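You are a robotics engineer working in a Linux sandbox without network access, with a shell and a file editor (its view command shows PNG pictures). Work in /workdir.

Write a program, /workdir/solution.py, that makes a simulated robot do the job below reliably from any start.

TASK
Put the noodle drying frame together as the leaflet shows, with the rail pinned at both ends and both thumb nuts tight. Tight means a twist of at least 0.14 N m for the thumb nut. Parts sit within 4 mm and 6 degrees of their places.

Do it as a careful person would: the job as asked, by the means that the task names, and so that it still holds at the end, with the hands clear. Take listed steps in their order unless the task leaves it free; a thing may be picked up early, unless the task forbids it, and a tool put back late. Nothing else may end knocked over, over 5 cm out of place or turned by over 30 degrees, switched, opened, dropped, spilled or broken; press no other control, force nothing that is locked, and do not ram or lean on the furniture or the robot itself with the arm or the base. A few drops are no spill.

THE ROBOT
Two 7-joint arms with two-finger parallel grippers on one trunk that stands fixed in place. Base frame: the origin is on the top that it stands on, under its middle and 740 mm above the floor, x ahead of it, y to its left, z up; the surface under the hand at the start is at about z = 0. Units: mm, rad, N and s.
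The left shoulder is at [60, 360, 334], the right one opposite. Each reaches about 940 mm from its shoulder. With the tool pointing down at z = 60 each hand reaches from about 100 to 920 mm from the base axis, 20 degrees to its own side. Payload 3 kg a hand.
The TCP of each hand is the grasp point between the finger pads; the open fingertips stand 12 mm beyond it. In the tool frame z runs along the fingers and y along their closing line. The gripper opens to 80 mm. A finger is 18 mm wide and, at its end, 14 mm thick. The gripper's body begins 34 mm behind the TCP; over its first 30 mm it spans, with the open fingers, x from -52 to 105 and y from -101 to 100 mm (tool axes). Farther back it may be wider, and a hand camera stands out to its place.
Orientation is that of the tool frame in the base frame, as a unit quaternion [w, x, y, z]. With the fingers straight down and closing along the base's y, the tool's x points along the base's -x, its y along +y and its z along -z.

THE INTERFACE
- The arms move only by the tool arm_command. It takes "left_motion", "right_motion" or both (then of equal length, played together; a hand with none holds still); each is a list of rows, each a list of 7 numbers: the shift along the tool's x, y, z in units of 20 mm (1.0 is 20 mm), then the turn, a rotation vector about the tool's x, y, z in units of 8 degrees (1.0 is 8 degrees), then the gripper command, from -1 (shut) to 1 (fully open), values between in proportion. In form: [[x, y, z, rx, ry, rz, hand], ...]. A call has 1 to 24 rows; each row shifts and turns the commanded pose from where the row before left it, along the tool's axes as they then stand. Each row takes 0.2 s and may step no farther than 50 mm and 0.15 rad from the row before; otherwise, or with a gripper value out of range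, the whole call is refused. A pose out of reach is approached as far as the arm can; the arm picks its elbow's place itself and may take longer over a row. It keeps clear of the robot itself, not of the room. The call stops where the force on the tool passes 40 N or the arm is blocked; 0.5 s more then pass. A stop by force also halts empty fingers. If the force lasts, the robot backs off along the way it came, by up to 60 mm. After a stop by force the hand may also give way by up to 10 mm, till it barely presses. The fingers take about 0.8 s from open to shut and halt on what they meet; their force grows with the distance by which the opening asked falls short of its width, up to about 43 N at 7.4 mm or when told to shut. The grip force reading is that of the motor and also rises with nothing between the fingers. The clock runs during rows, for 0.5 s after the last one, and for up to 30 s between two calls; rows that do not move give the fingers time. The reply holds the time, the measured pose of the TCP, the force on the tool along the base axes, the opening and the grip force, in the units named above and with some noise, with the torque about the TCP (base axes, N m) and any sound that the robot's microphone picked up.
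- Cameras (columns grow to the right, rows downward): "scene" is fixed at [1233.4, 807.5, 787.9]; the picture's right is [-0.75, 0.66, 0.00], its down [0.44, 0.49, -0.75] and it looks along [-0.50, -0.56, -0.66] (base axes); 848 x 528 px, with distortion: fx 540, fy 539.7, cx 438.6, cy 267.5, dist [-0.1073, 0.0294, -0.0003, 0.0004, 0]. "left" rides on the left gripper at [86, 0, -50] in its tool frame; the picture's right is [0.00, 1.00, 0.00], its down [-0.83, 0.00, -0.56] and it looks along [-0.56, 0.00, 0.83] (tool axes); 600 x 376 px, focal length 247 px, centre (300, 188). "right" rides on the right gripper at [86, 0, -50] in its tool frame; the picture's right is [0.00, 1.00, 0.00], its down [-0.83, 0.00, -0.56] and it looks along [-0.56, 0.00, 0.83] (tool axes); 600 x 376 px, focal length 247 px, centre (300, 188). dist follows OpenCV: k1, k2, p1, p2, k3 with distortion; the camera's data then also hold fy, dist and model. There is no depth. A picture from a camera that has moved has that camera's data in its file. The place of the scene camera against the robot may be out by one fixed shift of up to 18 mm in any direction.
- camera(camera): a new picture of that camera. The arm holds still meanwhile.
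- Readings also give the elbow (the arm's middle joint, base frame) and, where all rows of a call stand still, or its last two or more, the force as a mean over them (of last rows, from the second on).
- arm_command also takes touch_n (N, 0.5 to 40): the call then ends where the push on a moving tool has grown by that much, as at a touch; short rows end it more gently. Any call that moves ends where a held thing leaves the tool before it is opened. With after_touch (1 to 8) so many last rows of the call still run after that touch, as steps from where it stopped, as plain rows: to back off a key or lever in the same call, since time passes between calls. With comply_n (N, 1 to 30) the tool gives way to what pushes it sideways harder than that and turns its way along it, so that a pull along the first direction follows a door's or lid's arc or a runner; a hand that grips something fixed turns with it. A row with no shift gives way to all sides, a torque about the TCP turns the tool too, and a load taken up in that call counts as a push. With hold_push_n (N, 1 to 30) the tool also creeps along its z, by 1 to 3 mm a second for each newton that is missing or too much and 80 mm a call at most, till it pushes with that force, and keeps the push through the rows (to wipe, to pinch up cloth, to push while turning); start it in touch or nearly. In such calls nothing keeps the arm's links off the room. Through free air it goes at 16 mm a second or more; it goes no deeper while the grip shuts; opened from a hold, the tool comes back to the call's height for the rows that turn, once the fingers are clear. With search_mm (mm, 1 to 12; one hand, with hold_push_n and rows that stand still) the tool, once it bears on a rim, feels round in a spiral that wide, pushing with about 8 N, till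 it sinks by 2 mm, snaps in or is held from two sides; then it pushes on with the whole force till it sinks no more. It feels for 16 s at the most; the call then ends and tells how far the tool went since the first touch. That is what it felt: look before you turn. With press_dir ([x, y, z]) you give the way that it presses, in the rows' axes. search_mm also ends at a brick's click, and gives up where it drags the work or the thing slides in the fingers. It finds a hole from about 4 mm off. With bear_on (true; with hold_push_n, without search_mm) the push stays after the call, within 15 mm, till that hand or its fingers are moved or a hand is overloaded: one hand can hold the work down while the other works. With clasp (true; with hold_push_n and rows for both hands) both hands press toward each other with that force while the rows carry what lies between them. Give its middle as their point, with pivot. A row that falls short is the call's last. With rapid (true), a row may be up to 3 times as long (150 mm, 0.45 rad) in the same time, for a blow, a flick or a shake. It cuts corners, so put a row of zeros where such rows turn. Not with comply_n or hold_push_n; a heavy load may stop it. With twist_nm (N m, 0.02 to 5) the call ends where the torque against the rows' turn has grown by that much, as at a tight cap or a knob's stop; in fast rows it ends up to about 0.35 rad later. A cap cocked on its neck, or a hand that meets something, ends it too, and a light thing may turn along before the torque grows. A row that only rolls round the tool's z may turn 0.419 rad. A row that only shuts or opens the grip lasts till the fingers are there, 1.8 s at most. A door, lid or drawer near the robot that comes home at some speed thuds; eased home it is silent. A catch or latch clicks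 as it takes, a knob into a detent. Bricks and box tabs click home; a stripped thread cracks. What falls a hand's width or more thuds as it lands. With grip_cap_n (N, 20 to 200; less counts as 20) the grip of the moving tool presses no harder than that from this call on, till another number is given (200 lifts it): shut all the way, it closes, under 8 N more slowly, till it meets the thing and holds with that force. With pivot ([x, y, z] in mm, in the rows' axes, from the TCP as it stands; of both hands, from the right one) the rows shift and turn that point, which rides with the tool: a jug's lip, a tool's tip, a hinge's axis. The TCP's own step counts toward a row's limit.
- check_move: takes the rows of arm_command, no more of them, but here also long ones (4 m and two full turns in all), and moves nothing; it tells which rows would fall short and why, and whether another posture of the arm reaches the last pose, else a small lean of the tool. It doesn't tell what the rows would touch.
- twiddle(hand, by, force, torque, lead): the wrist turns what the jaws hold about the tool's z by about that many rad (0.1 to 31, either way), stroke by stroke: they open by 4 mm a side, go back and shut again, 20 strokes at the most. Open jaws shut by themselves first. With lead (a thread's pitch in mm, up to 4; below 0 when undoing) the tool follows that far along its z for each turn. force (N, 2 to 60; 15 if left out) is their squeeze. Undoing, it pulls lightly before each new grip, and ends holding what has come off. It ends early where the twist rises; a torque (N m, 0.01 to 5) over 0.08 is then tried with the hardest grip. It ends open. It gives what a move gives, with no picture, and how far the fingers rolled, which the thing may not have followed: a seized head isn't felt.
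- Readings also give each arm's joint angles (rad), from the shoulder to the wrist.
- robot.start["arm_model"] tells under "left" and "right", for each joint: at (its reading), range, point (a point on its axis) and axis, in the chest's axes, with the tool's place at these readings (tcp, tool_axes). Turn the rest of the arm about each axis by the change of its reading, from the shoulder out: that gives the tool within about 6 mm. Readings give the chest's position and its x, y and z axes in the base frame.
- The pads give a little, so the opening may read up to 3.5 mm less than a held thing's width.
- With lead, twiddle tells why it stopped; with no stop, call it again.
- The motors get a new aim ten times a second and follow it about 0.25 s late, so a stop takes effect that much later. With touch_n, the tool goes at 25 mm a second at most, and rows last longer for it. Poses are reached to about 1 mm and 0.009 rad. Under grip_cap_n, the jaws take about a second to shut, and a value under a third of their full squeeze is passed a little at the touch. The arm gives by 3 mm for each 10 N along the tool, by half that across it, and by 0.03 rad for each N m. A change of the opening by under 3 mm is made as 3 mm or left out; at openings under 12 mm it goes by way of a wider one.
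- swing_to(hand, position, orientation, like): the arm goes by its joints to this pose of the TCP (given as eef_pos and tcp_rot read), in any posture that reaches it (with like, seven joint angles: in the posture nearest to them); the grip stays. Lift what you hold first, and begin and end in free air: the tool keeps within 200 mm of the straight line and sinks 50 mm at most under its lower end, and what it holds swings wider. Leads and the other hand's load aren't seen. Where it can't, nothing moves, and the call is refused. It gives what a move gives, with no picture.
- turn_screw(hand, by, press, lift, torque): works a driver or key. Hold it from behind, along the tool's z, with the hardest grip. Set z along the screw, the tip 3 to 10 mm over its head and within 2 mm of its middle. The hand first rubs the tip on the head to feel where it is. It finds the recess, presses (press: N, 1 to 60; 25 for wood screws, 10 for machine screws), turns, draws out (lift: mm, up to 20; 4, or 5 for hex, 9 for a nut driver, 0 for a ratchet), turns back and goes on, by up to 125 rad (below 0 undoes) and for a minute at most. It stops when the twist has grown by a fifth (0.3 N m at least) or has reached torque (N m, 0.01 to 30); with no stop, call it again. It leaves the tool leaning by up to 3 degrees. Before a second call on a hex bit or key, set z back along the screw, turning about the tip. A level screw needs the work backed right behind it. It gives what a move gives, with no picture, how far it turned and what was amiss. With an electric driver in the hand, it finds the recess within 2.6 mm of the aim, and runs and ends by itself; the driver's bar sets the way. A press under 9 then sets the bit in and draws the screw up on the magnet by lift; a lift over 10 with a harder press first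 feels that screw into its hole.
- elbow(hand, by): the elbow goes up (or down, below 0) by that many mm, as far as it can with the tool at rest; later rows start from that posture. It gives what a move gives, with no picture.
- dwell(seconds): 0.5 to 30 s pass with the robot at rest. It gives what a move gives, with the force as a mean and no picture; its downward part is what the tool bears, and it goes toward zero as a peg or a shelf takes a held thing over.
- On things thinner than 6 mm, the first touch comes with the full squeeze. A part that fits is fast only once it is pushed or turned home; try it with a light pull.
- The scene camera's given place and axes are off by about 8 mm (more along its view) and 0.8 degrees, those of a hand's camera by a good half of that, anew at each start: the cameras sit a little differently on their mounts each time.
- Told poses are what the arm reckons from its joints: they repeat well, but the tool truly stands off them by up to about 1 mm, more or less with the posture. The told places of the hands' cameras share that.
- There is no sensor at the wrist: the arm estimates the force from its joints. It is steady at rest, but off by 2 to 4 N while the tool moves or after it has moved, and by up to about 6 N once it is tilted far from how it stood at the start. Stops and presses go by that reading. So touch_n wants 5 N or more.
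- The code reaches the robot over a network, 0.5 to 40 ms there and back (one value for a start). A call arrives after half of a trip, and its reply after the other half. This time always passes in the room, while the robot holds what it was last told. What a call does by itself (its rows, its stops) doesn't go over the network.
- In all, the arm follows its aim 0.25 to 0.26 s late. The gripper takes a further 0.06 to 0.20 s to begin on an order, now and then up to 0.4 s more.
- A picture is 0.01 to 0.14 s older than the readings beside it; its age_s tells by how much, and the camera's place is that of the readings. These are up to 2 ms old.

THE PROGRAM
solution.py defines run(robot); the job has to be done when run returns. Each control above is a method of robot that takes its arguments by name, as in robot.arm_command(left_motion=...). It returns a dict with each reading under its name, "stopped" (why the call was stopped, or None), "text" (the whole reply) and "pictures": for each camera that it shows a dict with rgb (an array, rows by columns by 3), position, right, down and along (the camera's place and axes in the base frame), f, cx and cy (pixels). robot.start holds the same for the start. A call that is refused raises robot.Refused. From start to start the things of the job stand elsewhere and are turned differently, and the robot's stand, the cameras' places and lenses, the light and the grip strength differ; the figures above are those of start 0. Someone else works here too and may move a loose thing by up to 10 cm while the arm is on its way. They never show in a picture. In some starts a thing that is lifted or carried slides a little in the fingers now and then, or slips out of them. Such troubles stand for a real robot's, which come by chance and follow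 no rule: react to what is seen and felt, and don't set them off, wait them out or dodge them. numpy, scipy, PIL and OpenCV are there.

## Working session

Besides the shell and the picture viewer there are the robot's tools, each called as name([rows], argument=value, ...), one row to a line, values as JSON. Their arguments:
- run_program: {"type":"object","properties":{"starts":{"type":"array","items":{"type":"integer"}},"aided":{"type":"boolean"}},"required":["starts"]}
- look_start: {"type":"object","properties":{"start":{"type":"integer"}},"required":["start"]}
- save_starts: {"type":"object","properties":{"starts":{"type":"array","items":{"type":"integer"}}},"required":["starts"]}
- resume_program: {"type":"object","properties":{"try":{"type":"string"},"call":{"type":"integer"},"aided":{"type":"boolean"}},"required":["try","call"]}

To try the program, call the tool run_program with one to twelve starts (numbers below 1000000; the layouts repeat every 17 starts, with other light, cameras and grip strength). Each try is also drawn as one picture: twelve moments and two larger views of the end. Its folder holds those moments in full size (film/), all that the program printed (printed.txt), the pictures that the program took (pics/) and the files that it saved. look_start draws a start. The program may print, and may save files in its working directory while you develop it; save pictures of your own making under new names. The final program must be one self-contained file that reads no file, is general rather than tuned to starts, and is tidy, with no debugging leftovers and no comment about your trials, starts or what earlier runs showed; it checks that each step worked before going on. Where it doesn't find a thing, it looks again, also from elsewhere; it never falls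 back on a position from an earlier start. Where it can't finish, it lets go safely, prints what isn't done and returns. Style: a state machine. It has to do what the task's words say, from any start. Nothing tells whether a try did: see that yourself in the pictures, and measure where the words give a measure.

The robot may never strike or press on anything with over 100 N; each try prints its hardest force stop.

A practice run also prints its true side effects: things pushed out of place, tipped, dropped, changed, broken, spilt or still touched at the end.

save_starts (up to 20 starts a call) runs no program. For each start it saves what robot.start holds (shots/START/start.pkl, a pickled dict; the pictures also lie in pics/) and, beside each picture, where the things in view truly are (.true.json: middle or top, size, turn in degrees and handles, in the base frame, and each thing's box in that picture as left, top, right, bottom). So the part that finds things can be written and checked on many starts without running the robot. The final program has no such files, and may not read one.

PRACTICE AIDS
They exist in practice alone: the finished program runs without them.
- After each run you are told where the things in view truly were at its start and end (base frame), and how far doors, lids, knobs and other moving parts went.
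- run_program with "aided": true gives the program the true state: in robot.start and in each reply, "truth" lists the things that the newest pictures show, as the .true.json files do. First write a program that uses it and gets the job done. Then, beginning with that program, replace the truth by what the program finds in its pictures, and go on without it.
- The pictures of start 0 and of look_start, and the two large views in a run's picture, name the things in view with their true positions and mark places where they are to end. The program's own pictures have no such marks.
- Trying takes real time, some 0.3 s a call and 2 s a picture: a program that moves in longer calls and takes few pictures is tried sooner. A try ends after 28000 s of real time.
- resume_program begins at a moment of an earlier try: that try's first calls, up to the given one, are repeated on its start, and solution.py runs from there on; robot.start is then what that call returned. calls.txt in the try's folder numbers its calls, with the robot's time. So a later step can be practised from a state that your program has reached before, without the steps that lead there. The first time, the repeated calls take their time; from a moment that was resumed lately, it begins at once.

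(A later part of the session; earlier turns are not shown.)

```bash
cd /workdir && cat src/a_geometry.py src/b_shapes.py
```

```text
import itertools
from types import SimpleNamespace

import cv2
import numpy as np
from scipy.spatial import cKDTree
from scipy.spatial.transform import Rotation

# ----------------------------------------------------------------------------
# Geometry: poses are 4 x 4 matrices, lengths are mm, angles are degrees
# ----------------------------------------------------------------------------

X, Y, Z = np.eye(3)
HANDS = ("left", "right")


def unit(v):
    v = np.asarray(v, float)
    return v / np.maximum(np.linalg.norm(v, axis=-1, keepdims=True), 1e-12)


def length(v):
    return float(np.linalg.norm(v))


def pose(rotation=None, position=(0, 0, 0)):
    T = np.eye(4)
    if rotation is not None:
        T[:3, :3] = rotation
    T[:3, 3] = position
    return T


def shift(x, y=None, z=None):
    return pose(None, x if y is None else (x, y, z))


def spin(vector):
    """Rotation matrix of a rotation vector in radians."""
    return cv2.Rodrigues(np.asarray(vector, float))[0]


def spin_of(R):
    """Rotation vector in radians of a rotation matrix or pose."""
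    return Rotation.from_matrix(R[:3, :3]).as_rotvec()


def turn(axis, degrees):
    return pose(spin(unit(axis) * np.radians(degrees)))


def about(point, T):
    """The motion T carried out about a point instead of the origin."""
    return shift(point) @ T @ shift(-np.asarray(point, float))


def inverse(T):
    return pose(T[:3, :3].T, -T[:3, :3].T @ T[:3, 3])


def carry(T, points):
    return np.asarray(points, float) @ T[:3, :3].T + T[:3, 3]


def angle_between(a, b):
    return float(np.degrees(np.arccos(np.clip(unit(a) @ unit(b), -1, 1))))


def apart(A, B):
    """Distance and angle between two poses."""
    return length(A[:3, 3] - B[:3, 3]), np.degrees(length(spin_of(inverse(A) @ B)))


def blend(A, B, s):
    R = A[:3, :3] @ spin(s * spin_of(inverse(A) @ B))
    return pose(R, (1 - s) * A[:3, 3] + s * B[:3, 3])


def heading(v):
    return float(np.degrees(np.arctan2(v[1], v[0])))


def aligned(a, b):
    """The smallest turn that takes the direction a into b."""
    axis = np.cross(unit(a), unit(b))
    return turn(axis, angle_between(a, b)) if length(axis) > 1e-9 else pose()


class Boxes:
    """Oriented boxes: poses (..., n, 4, 4) of their middles, half sizes (n, 3) and
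    the radii (n) by which they are padded all round."""

    def __init__(self, poses=(), halves=(), radii=0.0):
        self.poses = np.asarray(poses, float) if len(poses) else np.zeros((0, 4, 4))
        self.halves = np.asarray(halves, float).reshape(-1, 3)
        self.radii = np.zeros(len(self.halves)) + radii

    def __len__(self):
        return len(self.halves)

    @classmethod
    def spanning(cls, *spans, rounded=0.0):
        """From ((x0, x1), (y0, y1), (z0, z1)) ranges."""
        spans = np.array(spans, float)
        halves = np.abs(np.diff(spans, axis=2)[..., 0]) / 2
        return cls([shift(s.mean(1)) for s in spans], halves - rounded, rounded)

    @classmethod
    def capsule(cls, a, b, radius):
        a, b = np.asarray(a, float), np.asarray(b, float)
        way = (b - a) * (1 if b[2] >= a[2] else -1)
        return cls([shift((a + b) / 2) @ aligned(Z, way)], [(0, 0, length(way) / 2)], radius)

    @classmethod
    def joined(cls, groups):
        groups = [g for g in groups if len(g)]
        if not groups:
            return cls()
        return cls(np.concatenate([g.poses for g in groups], axis=-3),
                   np.concatenate([g.halves for g in groups]), np.concatenate([g.radii for g in groups]))

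    def moved(self, T):
        return Boxes(T[..., None, :, :] @ self.poses, self.halves, self.radii)

    def grown(self, by):
        return Boxes(self.poses, self.halves, self.radii + by)

    def hide(self, points, eye):
        """Which of the points are hidden from the eye by these boxes."""
        if not len(self) or not len(points):
            return np.zeros(len(points), bool)
        R, c, half = self.poses[:, :3, :3], self.poses[:, :3, 3], self.halves + self.radii[:, None]
        middle = points.mean(0)
        way = middle - eye
        s = np.clip((c - eye) @ way / (way @ way), 0, 1)
        reach = np.linalg.norm(points - middle, axis=1).max() + np.linalg.norm(half, axis=1)
        near = np.linalg.norm(eye + s[:, None] * way - c, axis=1) < reach
        R, c, half = R[near], c[near], half[near, None]
        start = (eye - c)[:, None] @ R
        step = (points - eye) @ R
        step = np.where(np.abs(step) < 1e-9, 1e-9, step)
        a, b = (-half - start) / step, (half - start) / step
        enter, leave = np.minimum(a, b).max(2), np.maximum(a, b).min(2)
        return ((enter < leave) & (enter > 0) & (enter < 1)).any(0)

    def gaps(self, other, limit=40.0):
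        """Least separation of each of these boxes from the others, at most limit."""
        poses = self.poses.reshape(-1, 4, 4)
        result = np.full(len(poses), float(limit))
        if not len(self) or not len(other):
            return result.reshape(self.poses.shape[:-2])
        index = np.arange(len(poses)) % len(self)
        halves, radii = self.halves[index], self.radii[index]
        reach = np.linalg.norm(halves, axis=1) + radii + limit
        for T, half, radius in zip(other.poses, other.halves, other.radii):
            offset = (poses[:, :3, 3] - T[:3, 3]) @ T[:3, :3]
            outside = np.sign(offset) * np.maximum(np.abs(offset) - half, 0)
            i = np.flatnonzero(np.einsum("nk,nk->n", outside, outside) < (reach + radius) ** 2)
            if not len(i):
                continue
            A = poses[i, :3, :3].transpose(0, 2, 1) @ T[:3, :3]
            B = np.broadcast_to(np.eye(3), A.shape)
            crossed = np.cross(A[:, :, None], B[:, None]).reshape(-1, 9, 3)
            axes = np.concatenate([A, B, crossed, outside[i, None]], axis=1)
            norms = np.linalg.norm(axes, axis=2)
            gap = (np.abs(axes @ offset[i, :, None])[..., 0] - np.abs(axes) @ half
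                   - (np.abs(axes @ A.transpose(0, 2, 1)) @ halves[i, :, None])[..., 0])
            gap = np.where(norms > 1e-3, gap / np.maximum(norms, 1e-3), -np.inf).max(1)
            result[i] = np.minimum(result[i], gap - radii[i] - radius)
        return result.reshape(self.poses.shape[:-2])
# ----------------------------------------------------------------------------
# Models of the parts, each in the axes that it has in the finished frame:
# x along the plank, y across it, z up
# ----------------------------------------------------------------------------

PLANK_TOP = 28.0
POST_X = 116.0           # middle of each upright from the middle of the plank
TENON = 25.0             # length of an upright's lower tenon
WINDOW = 70.0            # height of the rail's window over the lower shoulder
SHOULDER = 170.0         # height of the upper shoulder over the lower one
NECK_TOP = 190.0         # end of the upper tenon
STUD_TOP = 207.0
RAIL_END = 152.0
PIN_X = 134.0
SHANK = 28.0
ARM_TOP = 22.0
NOTCHES = (-92.0, -62.0, -32.0, 32.0, 62.0, 92.0)
NOTCH_FLOOR = 12.0
ROD_RADIUS = 6.0
NUT_TOP = 16.0


class Shape:
    """Edges to be matched with pictures, and boxes that stand for the solid."""

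    STEP = 2.5

    def __init__(self, kind, colour):
        self.kind, self.colour = kind, colour
        self.edges = np.zeros((0, 13))   # point, tangent, both face normals, convex
        self.lathes = []
        self.solid = Boxes()             # lies within the part: what hides things
        self.hull = Boxes()              # encloses the part: what the robot avoids

    def edge(self, a, b, n1, n2, convex=True):
        a, b = np.asarray(a, float), np.asarray(b, float)
        count = max(1, int(length(b - a) / self.STEP) - 1)
        s = np.linspace(0, 1, count + 2)[1:-1, None]
        rest = np.tile(np.r_[unit(b - a), unit(n1), unit(n2), convex], (count, 1))
        self.edges = np.vstack([self.edges, np.hstack([a + s * (b - a), rest])])

    def prism(self, outline, axes, low, high, hole=False):
        """An anticlockwise outline in the first two axes, drawn out along the third."""
        u, v, w = np.array(axes, float)
        outline = np.array(outline[::-1] if hole else outline, float)
        sides = np.roll(outline, -1, 0) - outline
        points = outline[:, :1] * u + outline[:, 1:] * v
        normals = unit(sides[:, 1:] * u - sides[:, :1] * v)
        for k, a in enumerate(points):
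            b = points[(k + 1) % len(points)]
            self.edge(a + low * w, b + low * w, normals[k], -w)
            self.edge(a + high * w, b + high * w, normals[k], w)
            convex = sides[k - 1, 0] * sides[k, 1] > sides[k - 1, 1] * sides[k, 0]
            self.edge(a + low * w, a + high * w, normals[k - 1], normals[k], convex)

    def ring(self, T, radius, before, after, convex=True):
        """A circle about T's z between two faces with (radial, axial) normals."""
        a = np.linspace(0, 2 * np.pi, max(16, int(radius * 3.5)), endpoint=False)
        out = np.c_[np.cos(a), np.sin(a), 0 * a] @ T[:3, :3].T
        axis = T[:3, 2]
        rows = np.hstack([T[:3, 3] + radius * out, np.cross(axis, out),
                          before[0] * out + before[1] * axis, after[0] * out + after[1] * axis,
                          np.full((len(a), 1), convex)])
        self.edges = np.vstack([self.edges, rows])

    def lathe(self, profile, T=pose()):
        """A (radius, height) profile, from the bottom up, turned about T's z."""
        profile = np.array(profile, float)
        sides = unit(np.diff(profile, axis=0))
        normals = np.c_[sides[:, 1], -sides[:, 0]]
        for k in range(1, len(sides)):
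            convex = sides[k - 1, 0] * sides[k, 1] > sides[k - 1, 1] * sides[k, 0]
            self.ring(T @ shift(0, 0, profile[k, 1]), profile[k, 0], normals[k - 1], normals[k], convex)
        for (r0, h0), (r1, h1), normal in zip(profile, profile[1:], normals):
            if h1 - h0 > 1.5:
                self.lathes.append((T, r0, h0, r1, h1, normal))
                r = min(r0, r1)
                core = Boxes.spanning(*[((-a * r, a * r), (-b * r, b * r), (h0, h1))
                                        for a, b in ((.92, .38), (.7, .7), (.38, .92))])
                self.solid = Boxes.joined([self.solid, core.moved(T)])

    def fill(self, *spans):
        self.solid = Boxes.joined([self.solid, Boxes.spanning(*spans)])

    def outline(self, eye):
        """Points, tangents, outward directions, convexity and whether they are on
        the silhouette, of the edges that face an eye (given in the part's axes)."""
        e = self.edges
        sight = eye - e[:, :3]
        front1, front2 = (sight * e[:, 6:9]).sum(1) > 0, (sight * e[:, 9:12]).sum(1) > 0
        keep = np.where(e[:, 12] > 0, front1 | front2, front1 & front2)
        rows = [np.c_[e[:, :6], unit(e[:, 6:9] + e[:, 9:12]), e[:, 12], front1 ^ front2][keep]]
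        for T, r0, h0, r1, h1, (radial, axial) in self.lathes:
            local = carry(inverse(T), eye)
            cosine = (r0 * radial - axial * (local[2] - h0)) / (radial * np.hypot(*local[:2]) + 1e-9)
            if abs(cosine) >= 1:
                continue
            for a in np.arctan2(local[1], local[0]) + np.array([-1, 1]) * np.arccos(cosine):
                out, axis = T[:3, :3] @ (np.cos(a), np.sin(a), 0), T[:3, 2]
                start, end = (T[:3, 3] + r * out + h * axis for r, h in ((r0, h0), (r1, h1)))
                count = max(1, int((h1 - h0) / 2) - 1)
                s = np.linspace(0, 1, count + 2)[1:-1, None]
                rest = np.r_[unit(end - start), radial * out + axial * axis, 1, 1]
                rows.append(np.hstack([start + s * (end - start), np.tile(rest, (count, 1))]))
        rows = np.vstack(rows)
        return rows[:, :3], rows[:, 3:6], rows[:, 6:9], rows[:, 9] > 0, rows[:, 10] > 0


def rectangle(half_u, half_v, u=0.0, v=0.0):
    return [(u - half_u, v - half_v), (u + half_u, v - half_v),
            (u + half_u, v + half_v), (u - half_u, v + half_v)]


def mirrored(half_outline):
    return list(half_outline) + [(-u, v) for u, v in half_outline[::-1]]


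def both(half):
    return -half, half


def plank_shape():
    s = Shape("plank", "brown")
    s.prism(rectangle(150, 60), (X, Y, Z), 0, PLANK_TOP)
    for side in both(1):
        s.prism(rectangle(8.5, 15.5, side * POST_X), (X, Y, Z), 0, PLANK_TOP, hole=True)
        s.fill((both(150), (side * 15.5, side * 60), (0, PLANK_TOP)),
               ((side * (POST_X + 8.5), side * 150), both(60), (0, PLANK_TOP)))
    s.fill((both(POST_X - 8.5), both(60), (0, PLANK_TOP)))
    s.hull = Boxes.spanning((both(150), both(60), (0, PLANK_TOP)))
    return s


def upright_shape():
    s, half = Shape("upright", "pale"), 10.6
    s.prism(mirrored([(15, -TENON), (15, 0), (23, 0), (23, SHOULDER), (10, SHOULDER), (10, NECK_TOP)]),
            (Y, Z, X), -8, 8)
    s.prism(rectangle(half, half, 0, WINDOW), (Y, Z, X), -8, 8, hole=True)
    s.lathe([(3, NECK_TOP), (3, STUD_TOP), (0, STUD_TOP)])
    tenons = (both(8), both(15), (-TENON, 0)), (both(8), both(10), (SHOULDER, NECK_TOP))
    s.fill((both(8), both(23), (0, WINDOW - half)), (both(8), both(23), (WINDOW + half, SHOULDER)),
           (both(8), (half, 23), (0, SHOULDER)), (both(8), (-23, -half), (0, SHOULDER)), *tenons)
    s.hull = Boxes.spanning((both(8), both(23), (0, SHOULDER)), *tenons,
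                            (both(3), both(3), (NECK_TOP, STUD_TOP)))
    return s


def rail_shape():
    s, body = Shape("rail", "brown"), RAIL_END - 1.5
    for a, b in itertools.product(both(1), both(1)):
        s.edge((-body, 10 * a, 10 * b), (body, 10 * a, 10 * b), a * Y, b * Z)
        for u, v in ((Y, Z), (Z, Y)):
            middle = a * RAIL_END * X + 8.5 * b * u
            s.edge(middle - 8.5 * v, middle + 8.5 * v, a * X, b * u + a * X)
        s.ring(shift(a * PIN_X, 0, 10 * b), 4.6, (0, b), (0, b))
    s.fill((both(body), both(10), both(10)), (both(RAIL_END), both(8.5), both(8.5)))
    s.hull = Boxes.spanning((both(RAIL_END), both(10), both(10)))
    return s


def arm_shape():
    s, half, bevel = Shape("arm", "brown"), 6.6, 2.0
    side, lands = [(108, 0), (108, ARM_TOP - bevel), (108 - bevel, ARM_TOP)], [108 - bevel]
    for y in NOTCHES[:2:-1]:
        side += [(y + half + bevel, ARM_TOP), (y + half, ARM_TOP - bevel), (y + half, NOTCH_FLOOR),
                 (y - half, NOTCH_FLOOR), (y - half, ARM_TOP - bevel), (y - half - bevel, ARM_TOP)]
        lands += [y + half + bevel, y - half - bevel]
    side[-2:] = [(NOTCHES[3] - half, ARM_TOP)]
    s.prism(mirrored(side), (Y, Z, X), -14, 14)
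    s.prism(rectangle(8.5, 10.5), (X, Y, Z), 0, ARM_TOP, hole=True)
    for sign in both(1):
        s.fill((both(14), (sign * 10.5, sign * 108), (0, NOTCH_FLOOR)),
               (both(14), (sign * 10.5, sign * (NOTCHES[3] - half)), (0, ARM_TOP)),
               ((sign * 8.5, sign * 14), both(10.5), (0, ARM_TOP)),
               *[(both(14), (sign * a, sign * b), (0, ARM_TOP)) for a, b in zip(lands[:-1:2], lands[1::2])])
    s.hull = Boxes.spanning((both(14), both(108), (0, ARM_TOP)))
    return s


def pin_shape():
    s = Shape("pin", "red")
    s.lathe([(0, -SHANK), (3, -SHANK), (4, 1.2 - SHANK), (4, 0), (8, 0), (9, 1.2), (9, 15), (6, 20), (0, 20)])
    s.hull = Boxes.spanning((both(4), both(4), (-SHANK, 0)), (both(8.5), both(8.5), (0, 20)))
    return s


def nut_shape():
    s = Shape("nut", "brass")
    s.lathe([(0, 0), (11.3, 0), (12.4, 1.2), (12.4, NUT_TOP - 1.2), (11.3, NUT_TOP), (0, NUT_TOP)])
    s.ring(shift(0, 0, NUT_TOP), 3.6, (0, 1), (0, 1))
    s.hull = Boxes.spanning((both(12), both(12), (0, NUT_TOP)))
    return s


def rod_shape():
    s = Shape("rod", "pale")
    s.lathe([(0, -150), (ROD_RADIUS, -150), (ROD_RADIUS, 150), (0, 150)], turn(Y, 90))
    s.hull = Boxes.spanning((both(150), both(ROD_RADIUS), both(ROD_RADIUS)))
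    return s


def block_shape():
    s = Shape("block", "blue")
    s.prism(rectangle(45, 18), (X, Y, Z), 0, 30)
    for side in both(1):
        s.ring(shift(side * 22, 0, 30), 4.7, (0, 1), (0, 1))
    s.fill((both(45), both(18), (0, 30)))
    s.hull = s.solid
    return s


def leaflet_shape():
    """The origin is the middle of the sheet's lower edge; the print faces along x."""
    s, lean = Shape("leaflet", "paper"), turn(Y, -30)
    sheet = carry(lean, [(0, y, z) for y, z in rectangle(210, 150, 0, 150)])
    for a, b in zip(sheet, np.roll(sheet, -1, 0)):
        out = np.cross(b - a, lean[:3, 0])
        s.edge(a, b, lean[:3, 0] + 1e-5 * out, -lean[:3, 0] + 1e-5 * out)
    s.solid = Boxes.spanning(((-2, -0.5), both(209), (1, 299))).moved(lean)
    s.hull = Boxes.joined([Boxes.spanning(((-12, 0), both(210), (0, 300))).moved(lean),
                           Boxes.spanning(((-185, 0), both(210), (0, 6)),
                                          ((-185, -110), both(210), (0, 190)))])
    return s


SHAPES = {s.kind: s for s in (plank_shape(), upright_shape(), rail_shape(), arm_shape(), pin_shape(),
                              nut_shape(), rod_shape(), block_shape(), leaflet_shape())}


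class Node:
    """A pose relative to a parent: the room (None), another node or a hand's name."""

    def __init__(self, local, parent=None):
        self.local, self.parent = local, parent

    def chain(self, tools):
        parent = tools[self.parent] if isinstance(self.parent, str) else self.parent
        return [self] + (parent.chain(tools) if parent else [])

    def world(self, tools=None):
        T = np.eye(4)
        for node in self.chain(tools):
            T = node.local @ T
        return T


class Part(Node):
    def __init__(self, kind, local, parent=None):
        super().__init__(local, parent)
        self.kind, self.shape = kind, SHAPES[kind]
```

```bash
cd /workdir && cat src/c_fitting.py src/e_arm.py
```

```text
# ----------------------------------------------------------------------------
# Fitting the models to pictures
# ----------------------------------------------------------------------------

def camera_pose(picture):
    axes = np.array([picture["right"], picture["down"], picture["along"]], float).T
    u, _, v = np.linalg.svd(axes)
    return pose(u @ v, picture["position"])


def sample(image, pixels):
    """Interpolated values of an image at pixel positions of any shape."""
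    flat = np.asarray(pixels, np.float32).reshape(-1, 2)
    padded = np.pad(flat, ((0, -len(flat) % 256 or 256), (0, 0))).reshape(-1, 256, 2)
    values = cv2.remap(image, padded, None, cv2.INTER_LINEAR, borderMode=cv2.BORDER_CONSTANT)
    return values.reshape(-1, *image.shape[2:])[:len(flat)].reshape(*np.shape(pixels)[:-1], *image.shape[2:])


class View:
    """A picture with its camera, the hands' poses at that time and the robot's bulk."""

    def __init__(self, picture, mount, tools, bulk):
        self.rgb = np.asarray(picture["rgb"])[..., :3]
        self.mount, self.tools, self.bulk = mount, tools, bulk
        self.focal = np.array([picture["f"], picture.get("fy", picture["f"])], float)
        self.centre = np.array([picture["cx"], picture["cy"]], float) - 0.5
        self.distortion = np.array(picture.get("dist", np.zeros(5)), float)
        self.size = np.array(self.rgb.shape[1::-1])
        self.smooth = cv2.GaussianBlur(self.rgb.astype(np.float32), (0, 0), 0.6)
        self.cache = {}

    @property
    def camera(self):
        return self.mount.world(self.tools)

    def project(self, points, camera=None):
        """Pixels of points; those outside the field of view land far off the picture."""
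        local = carry(inverse(self.camera if camera is None else camera), points)
        n = local[..., :2] / np.maximum(local[..., 2:], 1e-3)
        r2 = (n * n).sum(-1, keepdims=True)
        if self.distortion.any():
            k1, k2, p1, p2, k3 = self.distortion
            a, b, r2 = n[..., :1], n[..., 1:], np.minimum(r2, 1.6)
            n = n * (1 + r2 * (k1 + r2 * (k2 + r2 * k3))) + np.concatenate(
                [2 * p1 * a * b + p2 * (r2 + 2 * a * a), p1 * (r2 + 2 * b * b) + 2 * p2 * a * b], -1)
        return np.clip(n * self.focal + self.centre, -9000, 9000)

    def inside(self, pixels, border=3):
        return ((pixels > border) & (pixels < self.size - 1 - border)).all(-1)

    def visible_edges(self, part, others):
        """The part's edge points that this view should show, with their places in it."""
        T, camera = part.world(self.tools), self.camera
        eye = carry(inverse(T), camera[:3, 3])
        points, tangents, outward, convex, rim = part.shape.outline(eye)
        pixels = self.project(carry(T, points), camera)
        keep = self.inside(pixels)
        keep[keep] = ~part.shape.solid.grown(-0.1).hide(points[keep] + 0.25 * outward[keep], eye)
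        screens = Boxes.joined([self.bulk] + [o.shape.solid.grown(0.7).moved(o.world(self.tools))
                                              for o in others if o is not part])
        keep[keep] = ~screens.hide(carry(T, points[keep]), camera[:3, 3])
        points, tangents, outward, pixels = points[keep], tangents[keep], outward[keep], pixels[keep]
        along = self.project(carry(T, points + tangents), camera) - pixels
        normals = unit(along)[:, ::-1] * (1, -1)
        away = self.project(carry(T, points + outward), camera) - pixels
        normals *= np.where((normals * away).sum(1) < 0, -1, 1)[:, None]
        weights = np.clip(np.linalg.norm(along, axis=1) * Shape.STEP / 5, 0.05, 1)
        return SimpleNamespace(points=points, pixels=pixels, normals=normals, weights=weights,
                               convex=convex[keep], rim=rim[keep])

    def match(self, part, others, reach):
        """For each clear model edge point, the picture's edge within reach (pixels)."""
        e = self.visible_edges(part, others)
        keep = e.convex.copy()
        if len(e.points) > 1:
            i, j = cKDTree(e.pixels).query_pairs(6, output_type="ndarray").T
            across = np.abs(((e.pixels[i] - e.pixels[j]) * e.normals[i]).sum(1))
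            twins = (across > 0.5) & (across < 2.6) & (np.abs((e.normals[i] * e.normals[j]).sum(1)) > 0.985)
            keep[i[twins]] = keep[j[twins]] = False
        points, pixels, normals = e.points[keep], e.pixels[keep], e.normals[keep]
        offsets = np.arange(-reach - 1.5, reach + 1.51, 0.5)
        line = pixels[:, None] + offsets[None, :, None] * normals[:, None]
        sideways = (normals[:, ::-1] * (1, -1))[:, None]
        profile = sum(sample(self.smooth, line + k * sideways) for k in (-1.5, -0.5, 0.5, 1.5)) / 4
        slope = np.linalg.norm(profile[:, 2:] - profile[:, :-2], axis=2)
        slope /= np.sqrt((profile[:, 1:-1].mean(2) + 20) / 120)
        middle, offsets = slope[:, 1:-1], offsets[2:-2]
        peaks = (middle >= slope[:, :-2]) & (middle > slope[:, 2:]) & (middle > 4)
        merit = peaks * np.sqrt(np.minimum(middle, 40)) * np.exp(-0.5 * (offsets / reach) ** 2)
        rows, best = np.arange(len(points)), merit.argmax(1)
        low, top, high = (slope[rows, best + k] for k in range(3))
        found = offsets[best] + 0.25 * (high - low) / np.maximum(2 * top - low - high, 1e-3)
        hit = merit[rows, best] > 0
        return SimpleNamespace(view=self, part=part, points=points, normals=normals, hit=hit,
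                               targets=pixels + np.where(hit, found, 0)[:, None] * normals,
                               errors=np.where(hit, found, np.inf), weights=e.weights[keep],
                               trust=hit * e.weights[keep] * np.minimum(top / 12, 1))


def twist_rows(node, pivot, tools, points, gradients):
    """How residuals change with a node's shift and turn in its parent's axes."""
    parent = node.world(tools) @ inverse(node.local)
    g = gradients @ parent[:3, :3]
    return np.hstack([g, np.cross(carry(inverse(parent), points) - pivot, g)])


def fit(views, parts, free, others=(), reaches=(4, 2.5, 1.5)):
    """Moves the free nodes till the parts' edges lie on those in the views.

    free gives for each node how far it may be off: three lengths and three angles,
    in its parent's axes. Returns for each part the share of its edges that were met
    and their amount, and for each node how well it is now known."""
    nodes = list(free)
    slot = {node: slice(6 * k, 6 * k + 6) for k, node in enumerate(nodes)}
    first = {node: node.local.copy() for node in nodes}
    pivot = {n: np.zeros(3) if isinstance(n.parent, str) and isinstance(n, Part) else n.local[:3, 3].copy()
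             for n in nodes}
    stiffness = np.concatenate([np.r_[s[:3], np.radians(s[3:])] for s in free.values()]) ** -2.0
    screens = list(parts) + [o for o in others if o not in parts]
    for reach in reaches:
        matches = [view.match(part, screens, reach) for view in views for part in parts]
        for scale in (reach / 2, reach / 3, reach / 4):
            H, b = np.diag(stiffness), np.zeros(len(stiffness))
            for node in nodes:
                moved = node.local @ inverse(first[node])
                b[slot[node]] = np.r_[carry(moved, pivot[node]) - pivot[node], spin_of(moved)]
            b *= stiffness
            for m in matches:
                if not m.hit.any():
                    continue
                view, camera = m.view, m.view.camera
                points = carry(m.part.world(view.tools), m.points)
                local = carry(inverse(camera), points)
                errors = ((view.project(points, camera) - m.targets) * m.normals).sum(1)
                g = m.normals * view.focal / local[:, 2:]
                g = np.c_[g, -(g * local[:, :2]).sum(1) / local[:, 2]] @ camera[:3, :3].T
                J = np.zeros((len(points), len(b)))
                for sign, owner in ((1, m.part), (-1, view.mount)):
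                    for node in owner.chain(view.tools):
                        if node in slot:
                            J[:, slot[node]] += sign * twist_rows(node, pivot[node], view.tools, points, g)
                w = m.trust / (1 + (errors / scale) ** 2) / 0.8 ** 2
                H += J.T @ (J * w[:, None])
                b += J.T @ (w * errors)
            step = -np.linalg.solve(H, b)
            for node in nodes:
                s = step[slot[node]]
                node.local = about(pivot[node], pose(spin(s[3:]), s[:3])) @ node.local
    spread = np.sqrt(np.diag(np.linalg.inv(H)))
    result = SimpleNamespace(share={}, amount={}, matches=matches,
                             spread={n: np.r_[spread[slot[n]][:3], np.degrees(spread[slot[n]][3:])] for n in nodes})
    for part in parts:
        own = [m for m in matches if m.part is part]
        result.amount[part] = sum(m.weights[np.abs(m.errors) < 1.0].sum() for m in own)
        result.share[part] = result.amount[part] / max(sum(m.weights.sum() for m in own), 1e-6)
    return result
# ----------------------------------------------------------------------------
# The arms: kinematics, bulk and paths
# ----------------------------------------------------------------------------

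DOWN = pose(np.diag([-1.0, 1.0, -1.0]))
OPEN = 80.0


def fingers(opening):
    g = opening / 2
    return Boxes.spanning(*[(both(x), (side * (g + y0), side * (g + y1)), z) for side in both(1)
                            for x, y0, y1, z in ((9, 0, 14, (-6, 12)), (10, 6, 20, (-16, -6)),
                                                 (10.5, 11, 26, (-36, -16)))])


def palm(hand):
    """The hand without its fingers, padded by the room that it is to be given."""
    knob = (-48, 48 if hand == "left" else -48, -130)
    return Boxes.joined([
        Boxes.spanning((both(20), both(102), (-120, -34)), rounded=6),
        Boxes.spanning(((-52, -28), both(16), (-82, -45))),
        Boxes([shift(87, 0, -66) @ turn(Y, -34)], [(14, 14, 14)]),
        Boxes.capsule((20, 0, -92), (80, 0, -72), 7),
        Boxes.spanning((both(44), both(44), (-185, -95)), rounded=28),
        Boxes.capsule((0, 0, -134), knob, 26)]).grown(3)


class Arm:
    LEVERS = np.array([800, 800, 500, 600, 330, 330, 200.0])

    def __init__(self, start, hand):
        model = start["arm_model"][hand]
        chest = pose(np.array(start["chest axes"], float).T, start["chest position"])
        self.hand = hand
        self.rest = np.array(model["at"], float)
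        self.low, self.high = np.array(model["range"], float).T
        self.points = carry(chest, model["point"])
        self.axes = unit(np.array(model["axis"], float) @ chest[:3, :3].T)
        self.crosses = np.array([np.cross(np.eye(3), a) for a in self.axes])
        self.tool = chest @ pose(Rotation.from_matrix(np.array(model["tool_axes"]).T).as_matrix(), model["tcp"])
        self.palm = palm(hand)
        self.links = self.link_capsules()
        self.base = Boxes.capsule(self.points[0], self.points[0] * (1, 1, 0), 100)
        self.random = np.random.default_rng(0)

    def link_capsules(self):
        """(joint, capsules) of the links, as they stand at the model's own readings."""
        shoulder, _, upper, elbow, wrist, _, flange = self.points
        up, forward = unit(upper - shoulder), -self.axes[4] * np.sign(self.axes[4] @ (elbow - wrist))
        tool_z = self.tool[:3, 2]
        out = unit(flange - wrist - tool_z * ((flange - wrist) @ tool_z))
        side = np.cross(out, tool_z)
        hinge = np.cross(unit(elbow - upper), -up)
        head = wrist + 88 * out
        layout = [(1, shoulder, upper - 90 * up, 64),
                  (2, upper - 90 * up, elbow + 45 * hinge, 62), (2, elbow - 60 * hinge, elbow + 60 * hinge, 58),
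                  (3, elbow - 45 * hinge, wrist - 290 * forward, 60),
                  (4, wrist - 290 * forward, wrist - 200 * forward + 10 * side, 57),
                  (4, wrist - 190 * forward + 40 * side, wrist - 90 * forward + 85 * side, 44),
                  (4, wrist - 90 * forward + 85 * side, wrist + 85 * side, 46),
                  (4, wrist - 5 * side, wrist + 80 * side, 54),
                  (5, wrist, head - 10 * tool_z, 52), (5, head + 10 * tool_z, head - 38 * tool_z, 48)]
        return [(joint, Boxes.capsule(a, b, radius + 8)) for joint, a, b, radius in layout]

    def motions(self, q):
        """How each link has moved from the model's posture: (..., 7, 4, 4)."""
        angle = (np.asarray(q, float) - self.rest)[..., None, None]
        R = np.eye(3) + np.sin(angle) * self.crosses + (1 - np.cos(angle)) * (self.crosses @ self.crosses)
        G = np.zeros(R.shape[:-2] + (4, 4))
        G[..., :3, :3], G[..., 3, 3] = R, 1
        G[..., :3, 3] = self.points - (R @ self.points[..., None])[..., 0]
        for j in range(1, 7):
            G[..., j, :, :] = G[..., j - 1, :, :] @ G[..., j, :, :]
        return G

    def forward(self, q):
        return self.motions(q)[..., 6, :, :] @ self.tool

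    def jacobian(self, q):
        """The tool's poses and Jacobians, with lengths in units of 300 mm."""
        G = self.motions(q)
        T = G[:, 6] @ self.tool
        axes = (G[..., :3, :3] @ self.axes[..., None])[..., 0]
        points = (G[..., :3, :3] @ self.points[..., None])[..., 0] + G[..., :3, 3]
        J = np.concatenate([np.cross(axes, T[:, None, :3, 3] - points) / 300, axes], axis=2)
        return T, J.transpose(0, 2, 1)

    def solve(self, targets, q, rounds):
        """Joint angles for the target poses, found from q, and which of them were reached."""
        q, busy = q.copy(), np.arange(len(q))
        for _ in range(rounds):
            T, J = self.jacobian(q[busy])
            turned = Rotation.from_matrix(targets[busy, :3, :3] @ T[:, :3, :3].transpose(0, 2, 1))
            error = np.hstack([(targets[busy, :3, 3] - T[:, :3, 3]) / 300, turned.as_rotvec()])
            size = np.linalg.norm(error, axis=1)
            far = size > 1e-3
            busy, J, error, size = busy[far], J[far], error[far], size[far, None, None]
            if not len(busy):
                break
            damped = J @ J.transpose(0, 2, 1) + np.eye(6) * (1e-4 + 0.05 * np.minimum(size, 1))
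            step = (J.transpose(0, 2, 1) @ np.linalg.solve(damped, error[..., None]))[..., 0]
            step /= np.maximum(np.abs(step).max(1, keepdims=True) / 0.5, 1)
            q[busy] = np.clip(q[busy] + step, self.low + 0.05, self.high - 0.05)
        reached = np.ones(len(q), bool)
        reached[busy] = False
        return q, reached

    def seeds(self, targets, count):
        way = targets[:, :2, 3] - self.points[0, :2]
        bearing = np.arctan2(way[:, 1], way[:, 0]) * self.axes[0, 2]
        q = np.tile([0, 0.5, 0, 1.8, 0, 0.8, 0], (len(targets), count, 1))
        swivel = self.random.uniform(-1, 1, count)
        q[..., 0], q[..., 2] = bearing[:, None] - 0.8 * swivel, swivel
        q[..., 4] = self.random.permutation(np.linspace(-2.2, 2.2, count))
        q[..., 6] = self.random.permutation(np.linspace(self.low[6] + 0.6, self.high[6] - 0.6, count))
        return q

    def link_bulk(self, q):
        G = self.motions(q)
        return Boxes.joined([boxes.moved(G[..., joint, :, :]) for joint, boxes in self.links])

    def hand_bulk(self, opening, load=Boxes()):
        return Boxes.joined([self.palm, fingers(opening), load])

    def bulk(self, q, hand_bulk):
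        return Boxes.joined([self.link_bulk(q), hand_bulk.moved(self.forward(q))])

    def strain(self, q):
        """How awkward postures are: near a joint's limit, stretched out or near singular."""
        room = np.minimum(q - self.low, self.high - q)
        J = self.jacobian(q)[1]
        agility = np.sqrt(np.maximum(np.linalg.eigvalsh(J @ J.transpose(0, 2, 1))[:, 0], 0))
        cost = (12 * (np.maximum(0.55 - room, 0) ** 2).sum(1) + 4 * np.maximum(1.1 - q[:, 3], 0) ** 2
                + 0.25 * q[:, 2] ** 2 + 0.05 * q[:, 4] ** 2 + 40 * np.maximum(0.25 - agility, 0) ** 2)
        return np.where((room.min(1) < 0.15) | (q[:, 3] < 0.68) | (agility < 0.05), np.inf, cost)

    def postures(self, routes, obstacles, near=None, tries=14):
        """For routes (n, waypoints, 4, 4) of the tool: the cost of the best way to
        follow each (inf if there is none) and its joint angles at the waypoints."""
        count, steps = routes.shape[:2]
        seeds = self.seeds(routes[:, 0], tries)
        if near is not None:
            seeds[:, 0] = near
        owner = np.repeat(np.arange(count), tries)
        q, cost = np.zeros((len(owner), steps, 7)), np.zeros(len(owner))
        alive, last = np.arange(len(owner)), seeds.reshape(-1, 7)
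        for k in range(steps):
            if not len(alive):
                break
            found, reached = self.solve(routes[owner[alive], k], last, 15 if k else 35)
            if k:
                reached &= np.abs(found - last).max(1) < 0.9
            alive, last = alive[reached], found[reached]
            if len(alive):
                cost[alive] = np.maximum(cost[alive], self.strain(last))
                fine = np.isfinite(cost[alive])
                alive, last = alive[fine], last[fine]
                q[alive, k] = last
        total = np.full(len(owner), np.inf)
        if len(alive):
            gap = self.link_bulk(q[alive]).gaps(obstacles, 35).min((1, 2))
            total[alive] = np.where(gap > 0, cost[alive] + (1 - gap / 35) ** 2 * 1.5, np.inf)
            if near is not None:
                total[alive] += 0.04 * ((q[alive, 0] - near) ** 2).sum(1)
        best = total.reshape(count, tries).argmin(1) + np.arange(count) * tries
        return total[best], q[best]

    def path(self, start, goal, hand_bulk, obstacles, margin=16.0):
        """Joint waypoints from start to goal that keep clear of the obstacles, or None."""
        levers = self.LEVERS + np.linalg.norm(hand_bulk.poses[:, :3, 3], axis=1).max() * (np.arange(7) > 3) * 0.5

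        def gaps(q):
            bulk = self.bulk(q, hand_bulk)
            gap = bulk.gaps(obstacles, margin)
            own = len(self.links)
            gap[:, own:] = np.minimum(gap[:, own:], hand_bulk.moved(self.forward(q)).gaps(self.base, margin))
            return gap

        ends = gaps(np.array([start, goal]))

        def free(a, b):
            q = np.linspace(a, b, int(length((b - a) * levers) / 14) + 2)
            need = np.minimum(margin, np.minimum(*[
                gap + 0.08 * np.maximum(np.linalg.norm((q - end) * levers, axis=1, keepdims=True) - 10, 0)
                for gap, end in zip(ends, (start, goal))])) - 0.5
            return all((gaps(q[k::4]) >= need[k::4]).all() for k in range(min(4, len(q))))

        def raised(q, by):
            found, reached = self.solve((shift(0, 0, by) @ self.forward(q))[None], q[None], 25)
            return found[0] if reached[0] else q + (0, -by / 700, 0, 0, 0, 0, 0)

        def shortened(points):
            result, k = [points[0]], 0
            while k < len(points) - 1:
                k = next(j for j in range(len(points) - 1, k, -1) if j == k + 1 or free(points[k], points[j]))
                result.append(points[k])
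            return result

        if free(start, goal):
            return [start, goal]
        heights = self.forward(np.array([start, goal]))[:, 2, 3]
        for level in (heights.max(), *(h for h in (120, 200, 280, 360, 440) if h > heights.max() + 20)):
            a, b = (raised(q, level - h) for q, h in zip((start, goal), heights))
            middle = (a + b) / 2
            middle = raised(middle, max(0, level - self.forward(middle)[2, 3]))
            points = [start, a, middle, b, goal]
            if all(free(*leg) for leg in zip(points, points[1:])):
                return shortened(points)
        trees = [[start]], [[goal]]
        for k in range(400):
            aim = np.clip(start + (goal - start) * self.random.random() + self.random.normal(0, 0.6, 7),
                          self.low + 0.2, self.high - 0.2)
            grown, other = trees[k % 2], trees[1 - k % 2]
            branch = min(grown, key=lambda b: length((b[-1] - aim) * levers))
            step = aim - branch[-1]
            aim = branch[-1] + step * min(1, self.random.uniform(60, 400) / length(step * levers))
            if free(branch[-1], aim):
                grown.append(branch + [aim])
                meeting = min(other, key=lambda b: length((b[-1] - aim) * levers))
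                if free(aim, meeting[-1]):
                    points = grown[-1] + meeting[::-1]
                    return shortened(points[::-1] if k % 2 else points)
        return None
```

```bash
cd /workdir && cat dev.py lib0.py t1.py t5.py m.py
```

```text
import glob,os,pickle,json,sys
_src=''.join(open(f).read()+'\n\n' for f in sorted(glob.glob('/workdir/src/*.py')))
open('/tmp/_all.py','w').write(_src)
exec(compile(_src,'/tmp/_all.py','exec'))
np.set_printoptions(precision=2,suppress=True,linewidth=170)
def pk(f): return pickle.load(open(f,'rb'))['pic']
def load(i): return pickle.load(open(f'/workdir/shots/{i}/start.pkl','rb'))
def truth(i):
    d={}
    for c in ('scene','left','right'):
        for t in json.load(open(f'/workdir/shots/{i}/pics/000_{c}.true.json'))['things']:
            d[(t['name'],tuple(t['centre']))]=t
    return [d[k] for k in sorted(d)]
def draw(view,parts,sc=2,crop=None):
    im=cv2.resize(view.rgb,None,fx=sc,fy=sc,interpolation=cv2.INTER_CUBIC)
    for p in parts:
        m=view.match(p,parts,1.5)
        px=view.project(carry(p.world(view.tools),m.points))
        for q,e in zip(px,m.errors):
            cv2.circle(im,tuple(int(round(x)) for x in (q+.5)*sc-.5),1,(0,255,0) if abs(e)<.5 else (255,255,0) if abs(e)<1 else (255,0,255),-1)
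    if crop: im=im[crop[1]*sc:crop[3]*sc,crop[0]*sc:crop[2]*sc]
    return im
def save(ims,out='/workdir/v/a.png',cols=2):
    h=max(i.shape[0] for i in ims); w=max(i.shape[1] for i in ims)
    ims=[np.pad(i,((0,h-i.shape[0]+2),(0,w-i.shape[1]+2),(0,0))) for i in ims]
    while len(ims)%cols: ims.append(ims[0]*0)
    cv2.imwrite(out,np.vstack([np.hstack(ims[k:k+cols]) for k in range(0,len(ims),cols)])[...,::-1])
def face(view,T,o,eu,ev,u0,u1,v0,v1,s=10,grid=5):
    us=(np.arange(u0*s,u1*s)+0.)/s; vs=np.arange(v0*s,v1*s)/s
    V,U=np.meshgrid(vs,us,indexing='ij')
    P=carry(T,np.array(o,float)+U[...,None]*np.array(eu,float)+V[...,None]*np.array(ev,float))
    im=cv2.remap(view.rgb,view.project(P).astype('f4'),None,cv2.INTER_CUBIC)
    ov=im.copy(); gu=range(int(np.ceil(u0/grid))*grid,int(u1),grid); gv=range(int(np.ceil(v0/grid))*grid,int(v1),grid)
    for u in gu: ov[:,int((u-u0)*s)]=(0,255,255)
    for v in gv: ov[int((v-v0)*s)]=(0,255,255)
    im=cv2.addWeighted(im,.7,ov,.3,0)
    for u in gu: cv2.putText(im,str(u),(int((u-u0)*s)+1,10),0,.35,(255,255,255),1)
    for v in gv: cv2.putText(im,str(v),(0,int((v-v0)*s)-1),0,.35,(255,255,255),1)
    return im
import numpy as np, pickle
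from scipy.spatial.transform import Rotation as Rot
def quat2R(q): return Rot.from_quat([q[1],q[2],q[3],q[0]]).as_matrix()
def R2quat(R):
    q=Rot.from_matrix(R).as_quat(); return [float(q[3]),float(q[0]),float(q[1]),float(q[2])]
def rot(axis,deg): return Rot.from_rotvec(np.radians(deg)*np.array(axis,float)).as_matrix()
DOWN=np.diag([-1.,1,-1])
def down(yaw): return rot([0,0,1],yaw)@DOWN
class Bot:
    def __init__(s,robot):
        s.r=robot; s.last=robot.start; s.g={'left':1.,'right':1.}; s.n=0
    def pose(s,h): return np.array(s.last[h+'_eef_pos'],float),quat2R(s.last[h+'_tcp_rot'])
    def rows(s,p0,R0,p1,R1,g,step=40,astep=.13):
        rv=Rot.from_matrix(R0.T@R1).as_rotvec()
        n=max(1,int(np.ceil(max(np.linalg.norm(p1-p0)/step,np.linalg.norm(rv)/astep))))
        out=[]
        for i in range(n):
            Ri=R0@Rot.from_rotvec(rv*i/n).as_matrix()
            out.append([float(v) for v in (*(Ri.T@(p1-p0)/n/20),*(np.degrees(rv/n)/8),g)])
        return out
    def cmd(s,h,rows,**k):
        s.last=s.r.arm_command(**{h+'_motion':rows},**k); return s.last
    def move(s,h,p,R=None,g=None,step=40,**k):
        if g is not None: s.g[h]=g
        p0,R0=s.pose(h); R=R0 if R is None else R
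        rows=s.rows(p0,R0,np.array(p,float),R,s.g[h],step)
        for i in range(0,len(rows),24):
            r=s.cmd(h,rows[i:i+24],**k)
            if r['stopped']: print('STOP',r['stopped']); break
        p1,R1=s.pose(h)
        print(h,'t',r['time'],'to',np.round(p,1),'err',np.round(p1-p,1),np.round(np.degrees(Rot.from_matrix(R1@R.T).as_rotvec()),2),'F',r[h+'_ft_force'],'gap',r[h+'_finger_gap'],'q',r[h+'_joint angles'])
        return r
    def pic(s,c,name=None):
        r=s.r.camera(camera=c); p=r['pictures'][c]
        pickle.dump({'pic':p,'r':{k:v for k,v in r.items() if k!='pictures'}},open(f'{name or s.n}.pkl','wb')); s.n+=1
        return p
from dev import *
import time
M0=pose(np.array([[0,1,0],[-.828,0,-.5607],[-.5607,0,.828]]).T,(86,0,-50)); M0=camera_pose(dict(right=M0[:3,0],down=M0[:3,1],along=M0[:3,2],position=M0[:3,3]))
mount=Node(M0.copy(),'left')
FING=Boxes.spanning(((-11,11),(38,56),(-8,14)),((-12,12),(42,68),(-36,-6)),((-11,11),(-56,-38),(-8,14)),((-12,12),(-68,-42),(-36,-6)))
def mk(f):
    p=pk(f); tool=Node(camera_pose(p)@inverse(M0)); v=View(p,mount,{'left':tool},FING.moved(tool.local)); v.name=f; return v
views=[mk(f'runs/003_start0/p{k}.pkl') for k in range(15)]+[mk(f'runs/005_start0/q{k}.pkl') for k in range(9)]
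def lying(x,y,yaw): return shift(x,y,8)@turn(Z,yaw)@turn(Y,-90)@shift(0,0,-91)
plank=Part('plank',shift(641,121,0)@turn(Z,84))
parts=[plank,Part('upright',lying(718,329,-1.5)),Part('upright',lying(710,417,13)),Part('arm',shift(669,643,0)@turn(Z,90)),Part('arm',shift(657,548,0)@turn(Z,70)),Part('rail',shift(750,127,10)@turn(Z,87))]
FLAT=(10,10,.01,.01,.01,3)
if __name__=='__main__':
    t=time.time()
    r=fit(views,[plank],{mount:(5,5,5,.6,.6,.6),plank:FLAT},parts,reaches=(12,8,5,3))
    print((inverse(M0)@mount.local)[:3,3],np.degrees(spin_of(inverse(M0)@mount.local)),r.share.values(),time.time()-t)
    free={mount:(5,5,5,.6,.6,.6),**{p:FLAT for p in parts}}
    r=fit(views,parts,free,reaches=(8,6,4,3))
    free.update({v.tools['left']:(.5,.5,.5,.1,.1,.1) for v in views})
    r=fit(views,parts,free,reaches=(3,2,1.5))
    print((inverse(M0)@mount.local)[:3,3],np.degrees(spin_of(inverse(M0)@mount.local)),r.spread[mount],time.time()-t)
    for p in parts: print(p.kind,p.local[:3,3],heading(p.local[:3,0 if p.kind!='upright' else 2]),round(r.share[p],2))
    pickle.dump((mount.local,[p.local for p in parts],[v.tools['left'].local for v in views]),open('ba.pkl','wb'))
    save([draw(views[k],parts,1 if 0 else 2) for k in (3,6)])
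from dev import *
import time
s=load(0); A={h:Arm(s,h) for h in HANDS}
for h,q,p in (('left',[-0.445, 0.504, 0.346, 1.976, 1.126, 1.271, -2.398],[640.3, 260.1, 200.2]),('left',[-1.293, 0.862, 0.894, 2.037, -1.314, 0.361, -2.466],[660.4,559.6,100.1]),('right',[0.086, 0.377, 0.216, 1.96, 1.204, 0.934, -2.135],[640.6,-69.8,240.7])):
    print(A[h].forward(q)[:3,3]-p, A[h].strain(np.array([q])))
# pseudo-inverse prediction of the robot's own posture choice
q=np.array([[0.044, 0.881, -0.002, 1.391, 0.002, 0.874, 0.042]]); T0=A['left'].forward(q[0]); T1=shift(720,329,80)@turn(Z,90)@DOWN
for k in range(1,13): q,ok=A['left'].solve(blend(T0,T1,k/12)[None],q,10)
print(q,'real [0.321, 0.705, -0.298, 1.759, 0.295, 0.714, 1.443]')
def wire(im,v,B,sc):
    for T,hf,r in zip(B.poses,B.halves,B.radii):
        pts=carry(T,np.array(list(itertools.product(*[(-a,a) for a in hf]))))
        d=unit(np.random.default_rng(0).normal(size=(200,3)))*r
        px=v.project((pts[:,None]+d).reshape(-1,3))*sc
        cv2.polylines(im,[cv2.convexHull(px.astype('i4'))],True,(255,0,255),1)
ims=[]
for i,f,ql,qr in ((0,'runs/004_start0/s0.pkl',[-0.445, 0.504, 0.346, 1.976, 1.126, 1.271, -2.398],[0.105, -0.079, 0.093, 2.248, 0.003, 0.97, 0.197]),(15,None,None,None)):
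    s=load(i); A={h:Arm(s,h) for h in HANDS}; p=pk(f) if f else s['pictures']['scene']; v=View(p,Node(camera_pose(p)),{},Boxes())
    im=cv2.resize(v.rgb,None,fx=1.5,fy=1.5)
    for h,q in (('left',ql),('right',qr)):
        q=np.array(q or s[h+'_joint angles']); wire(im,v,Boxes.joined([A[h].bulk(q,A[h].hand_bulk(80)),A[h].base]).grown(-6),1.5)
    ims.append(im[:480,380:1200] if i==0 else im[:480,:820])
save(ims)
# the pole
def ray(i,uv):
    p=load(i)['pictures']['scene']; n=cv2.undistortPoints(np.array([[uv]],float),np.array([[p['f'],0,p['cx']],[0,p['fy'],p['cy']],[0,0,1]]),p['dist'])[0,0]
    return p['position'],camera_pose(p)[:3,:3]@np.r_[n,1]
for i,uv in ((0,(585,108)),(1,(110,158)),(4,(625,160)),(9,(525,85)),(15,(262,120))):
    o,d=ray(i,uv); print(i,o+d*(100-o[2])/d[2])
t=time.time(); R=np.array([[shift(800,250,z)@turn(Z,a)@turn(Y,-60)@DOWN for z in (90,40)] for a in range(0,360,15)])
c,q=A['left'].postures(R,Boxes.spanning(((-500,1500),(-1500,1500),(-100,0)))); print(c,time.time()-t)
import sys,pickle,numpy as np
from PIL import Image,ImageDraw
def mont(files,out,cols=3,sc=1):
    ims=[]
    for f in files:
        im=Image.fromarray(pickle.load(open(f,'rb'))['pic']['rgb']) if f.endswith('.pkl') else Image.open(f).convert('RGB')
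        im=im.resize((int(600*sc),int(376*sc)),Image.LANCZOS); ImageDraw.Draw(im).text((3,3),f.split('/')[-1],fill=(255,255,0)); ims.append(im)
    w,h=ims[0].size; rows=(len(ims)+cols-1)//cols
    W=Image.new('RGB',(w*cols,h*rows))
    for k,im in enumerate(ims): W.paste(im,((k%cols)*w,(k//cols)*h))
    W.save(out)
if __name__=='__main__':
    mont(sys.argv[3:],'/workdir/v/a.png',int(sys.argv[1]),float(sys.argv[2]))
```

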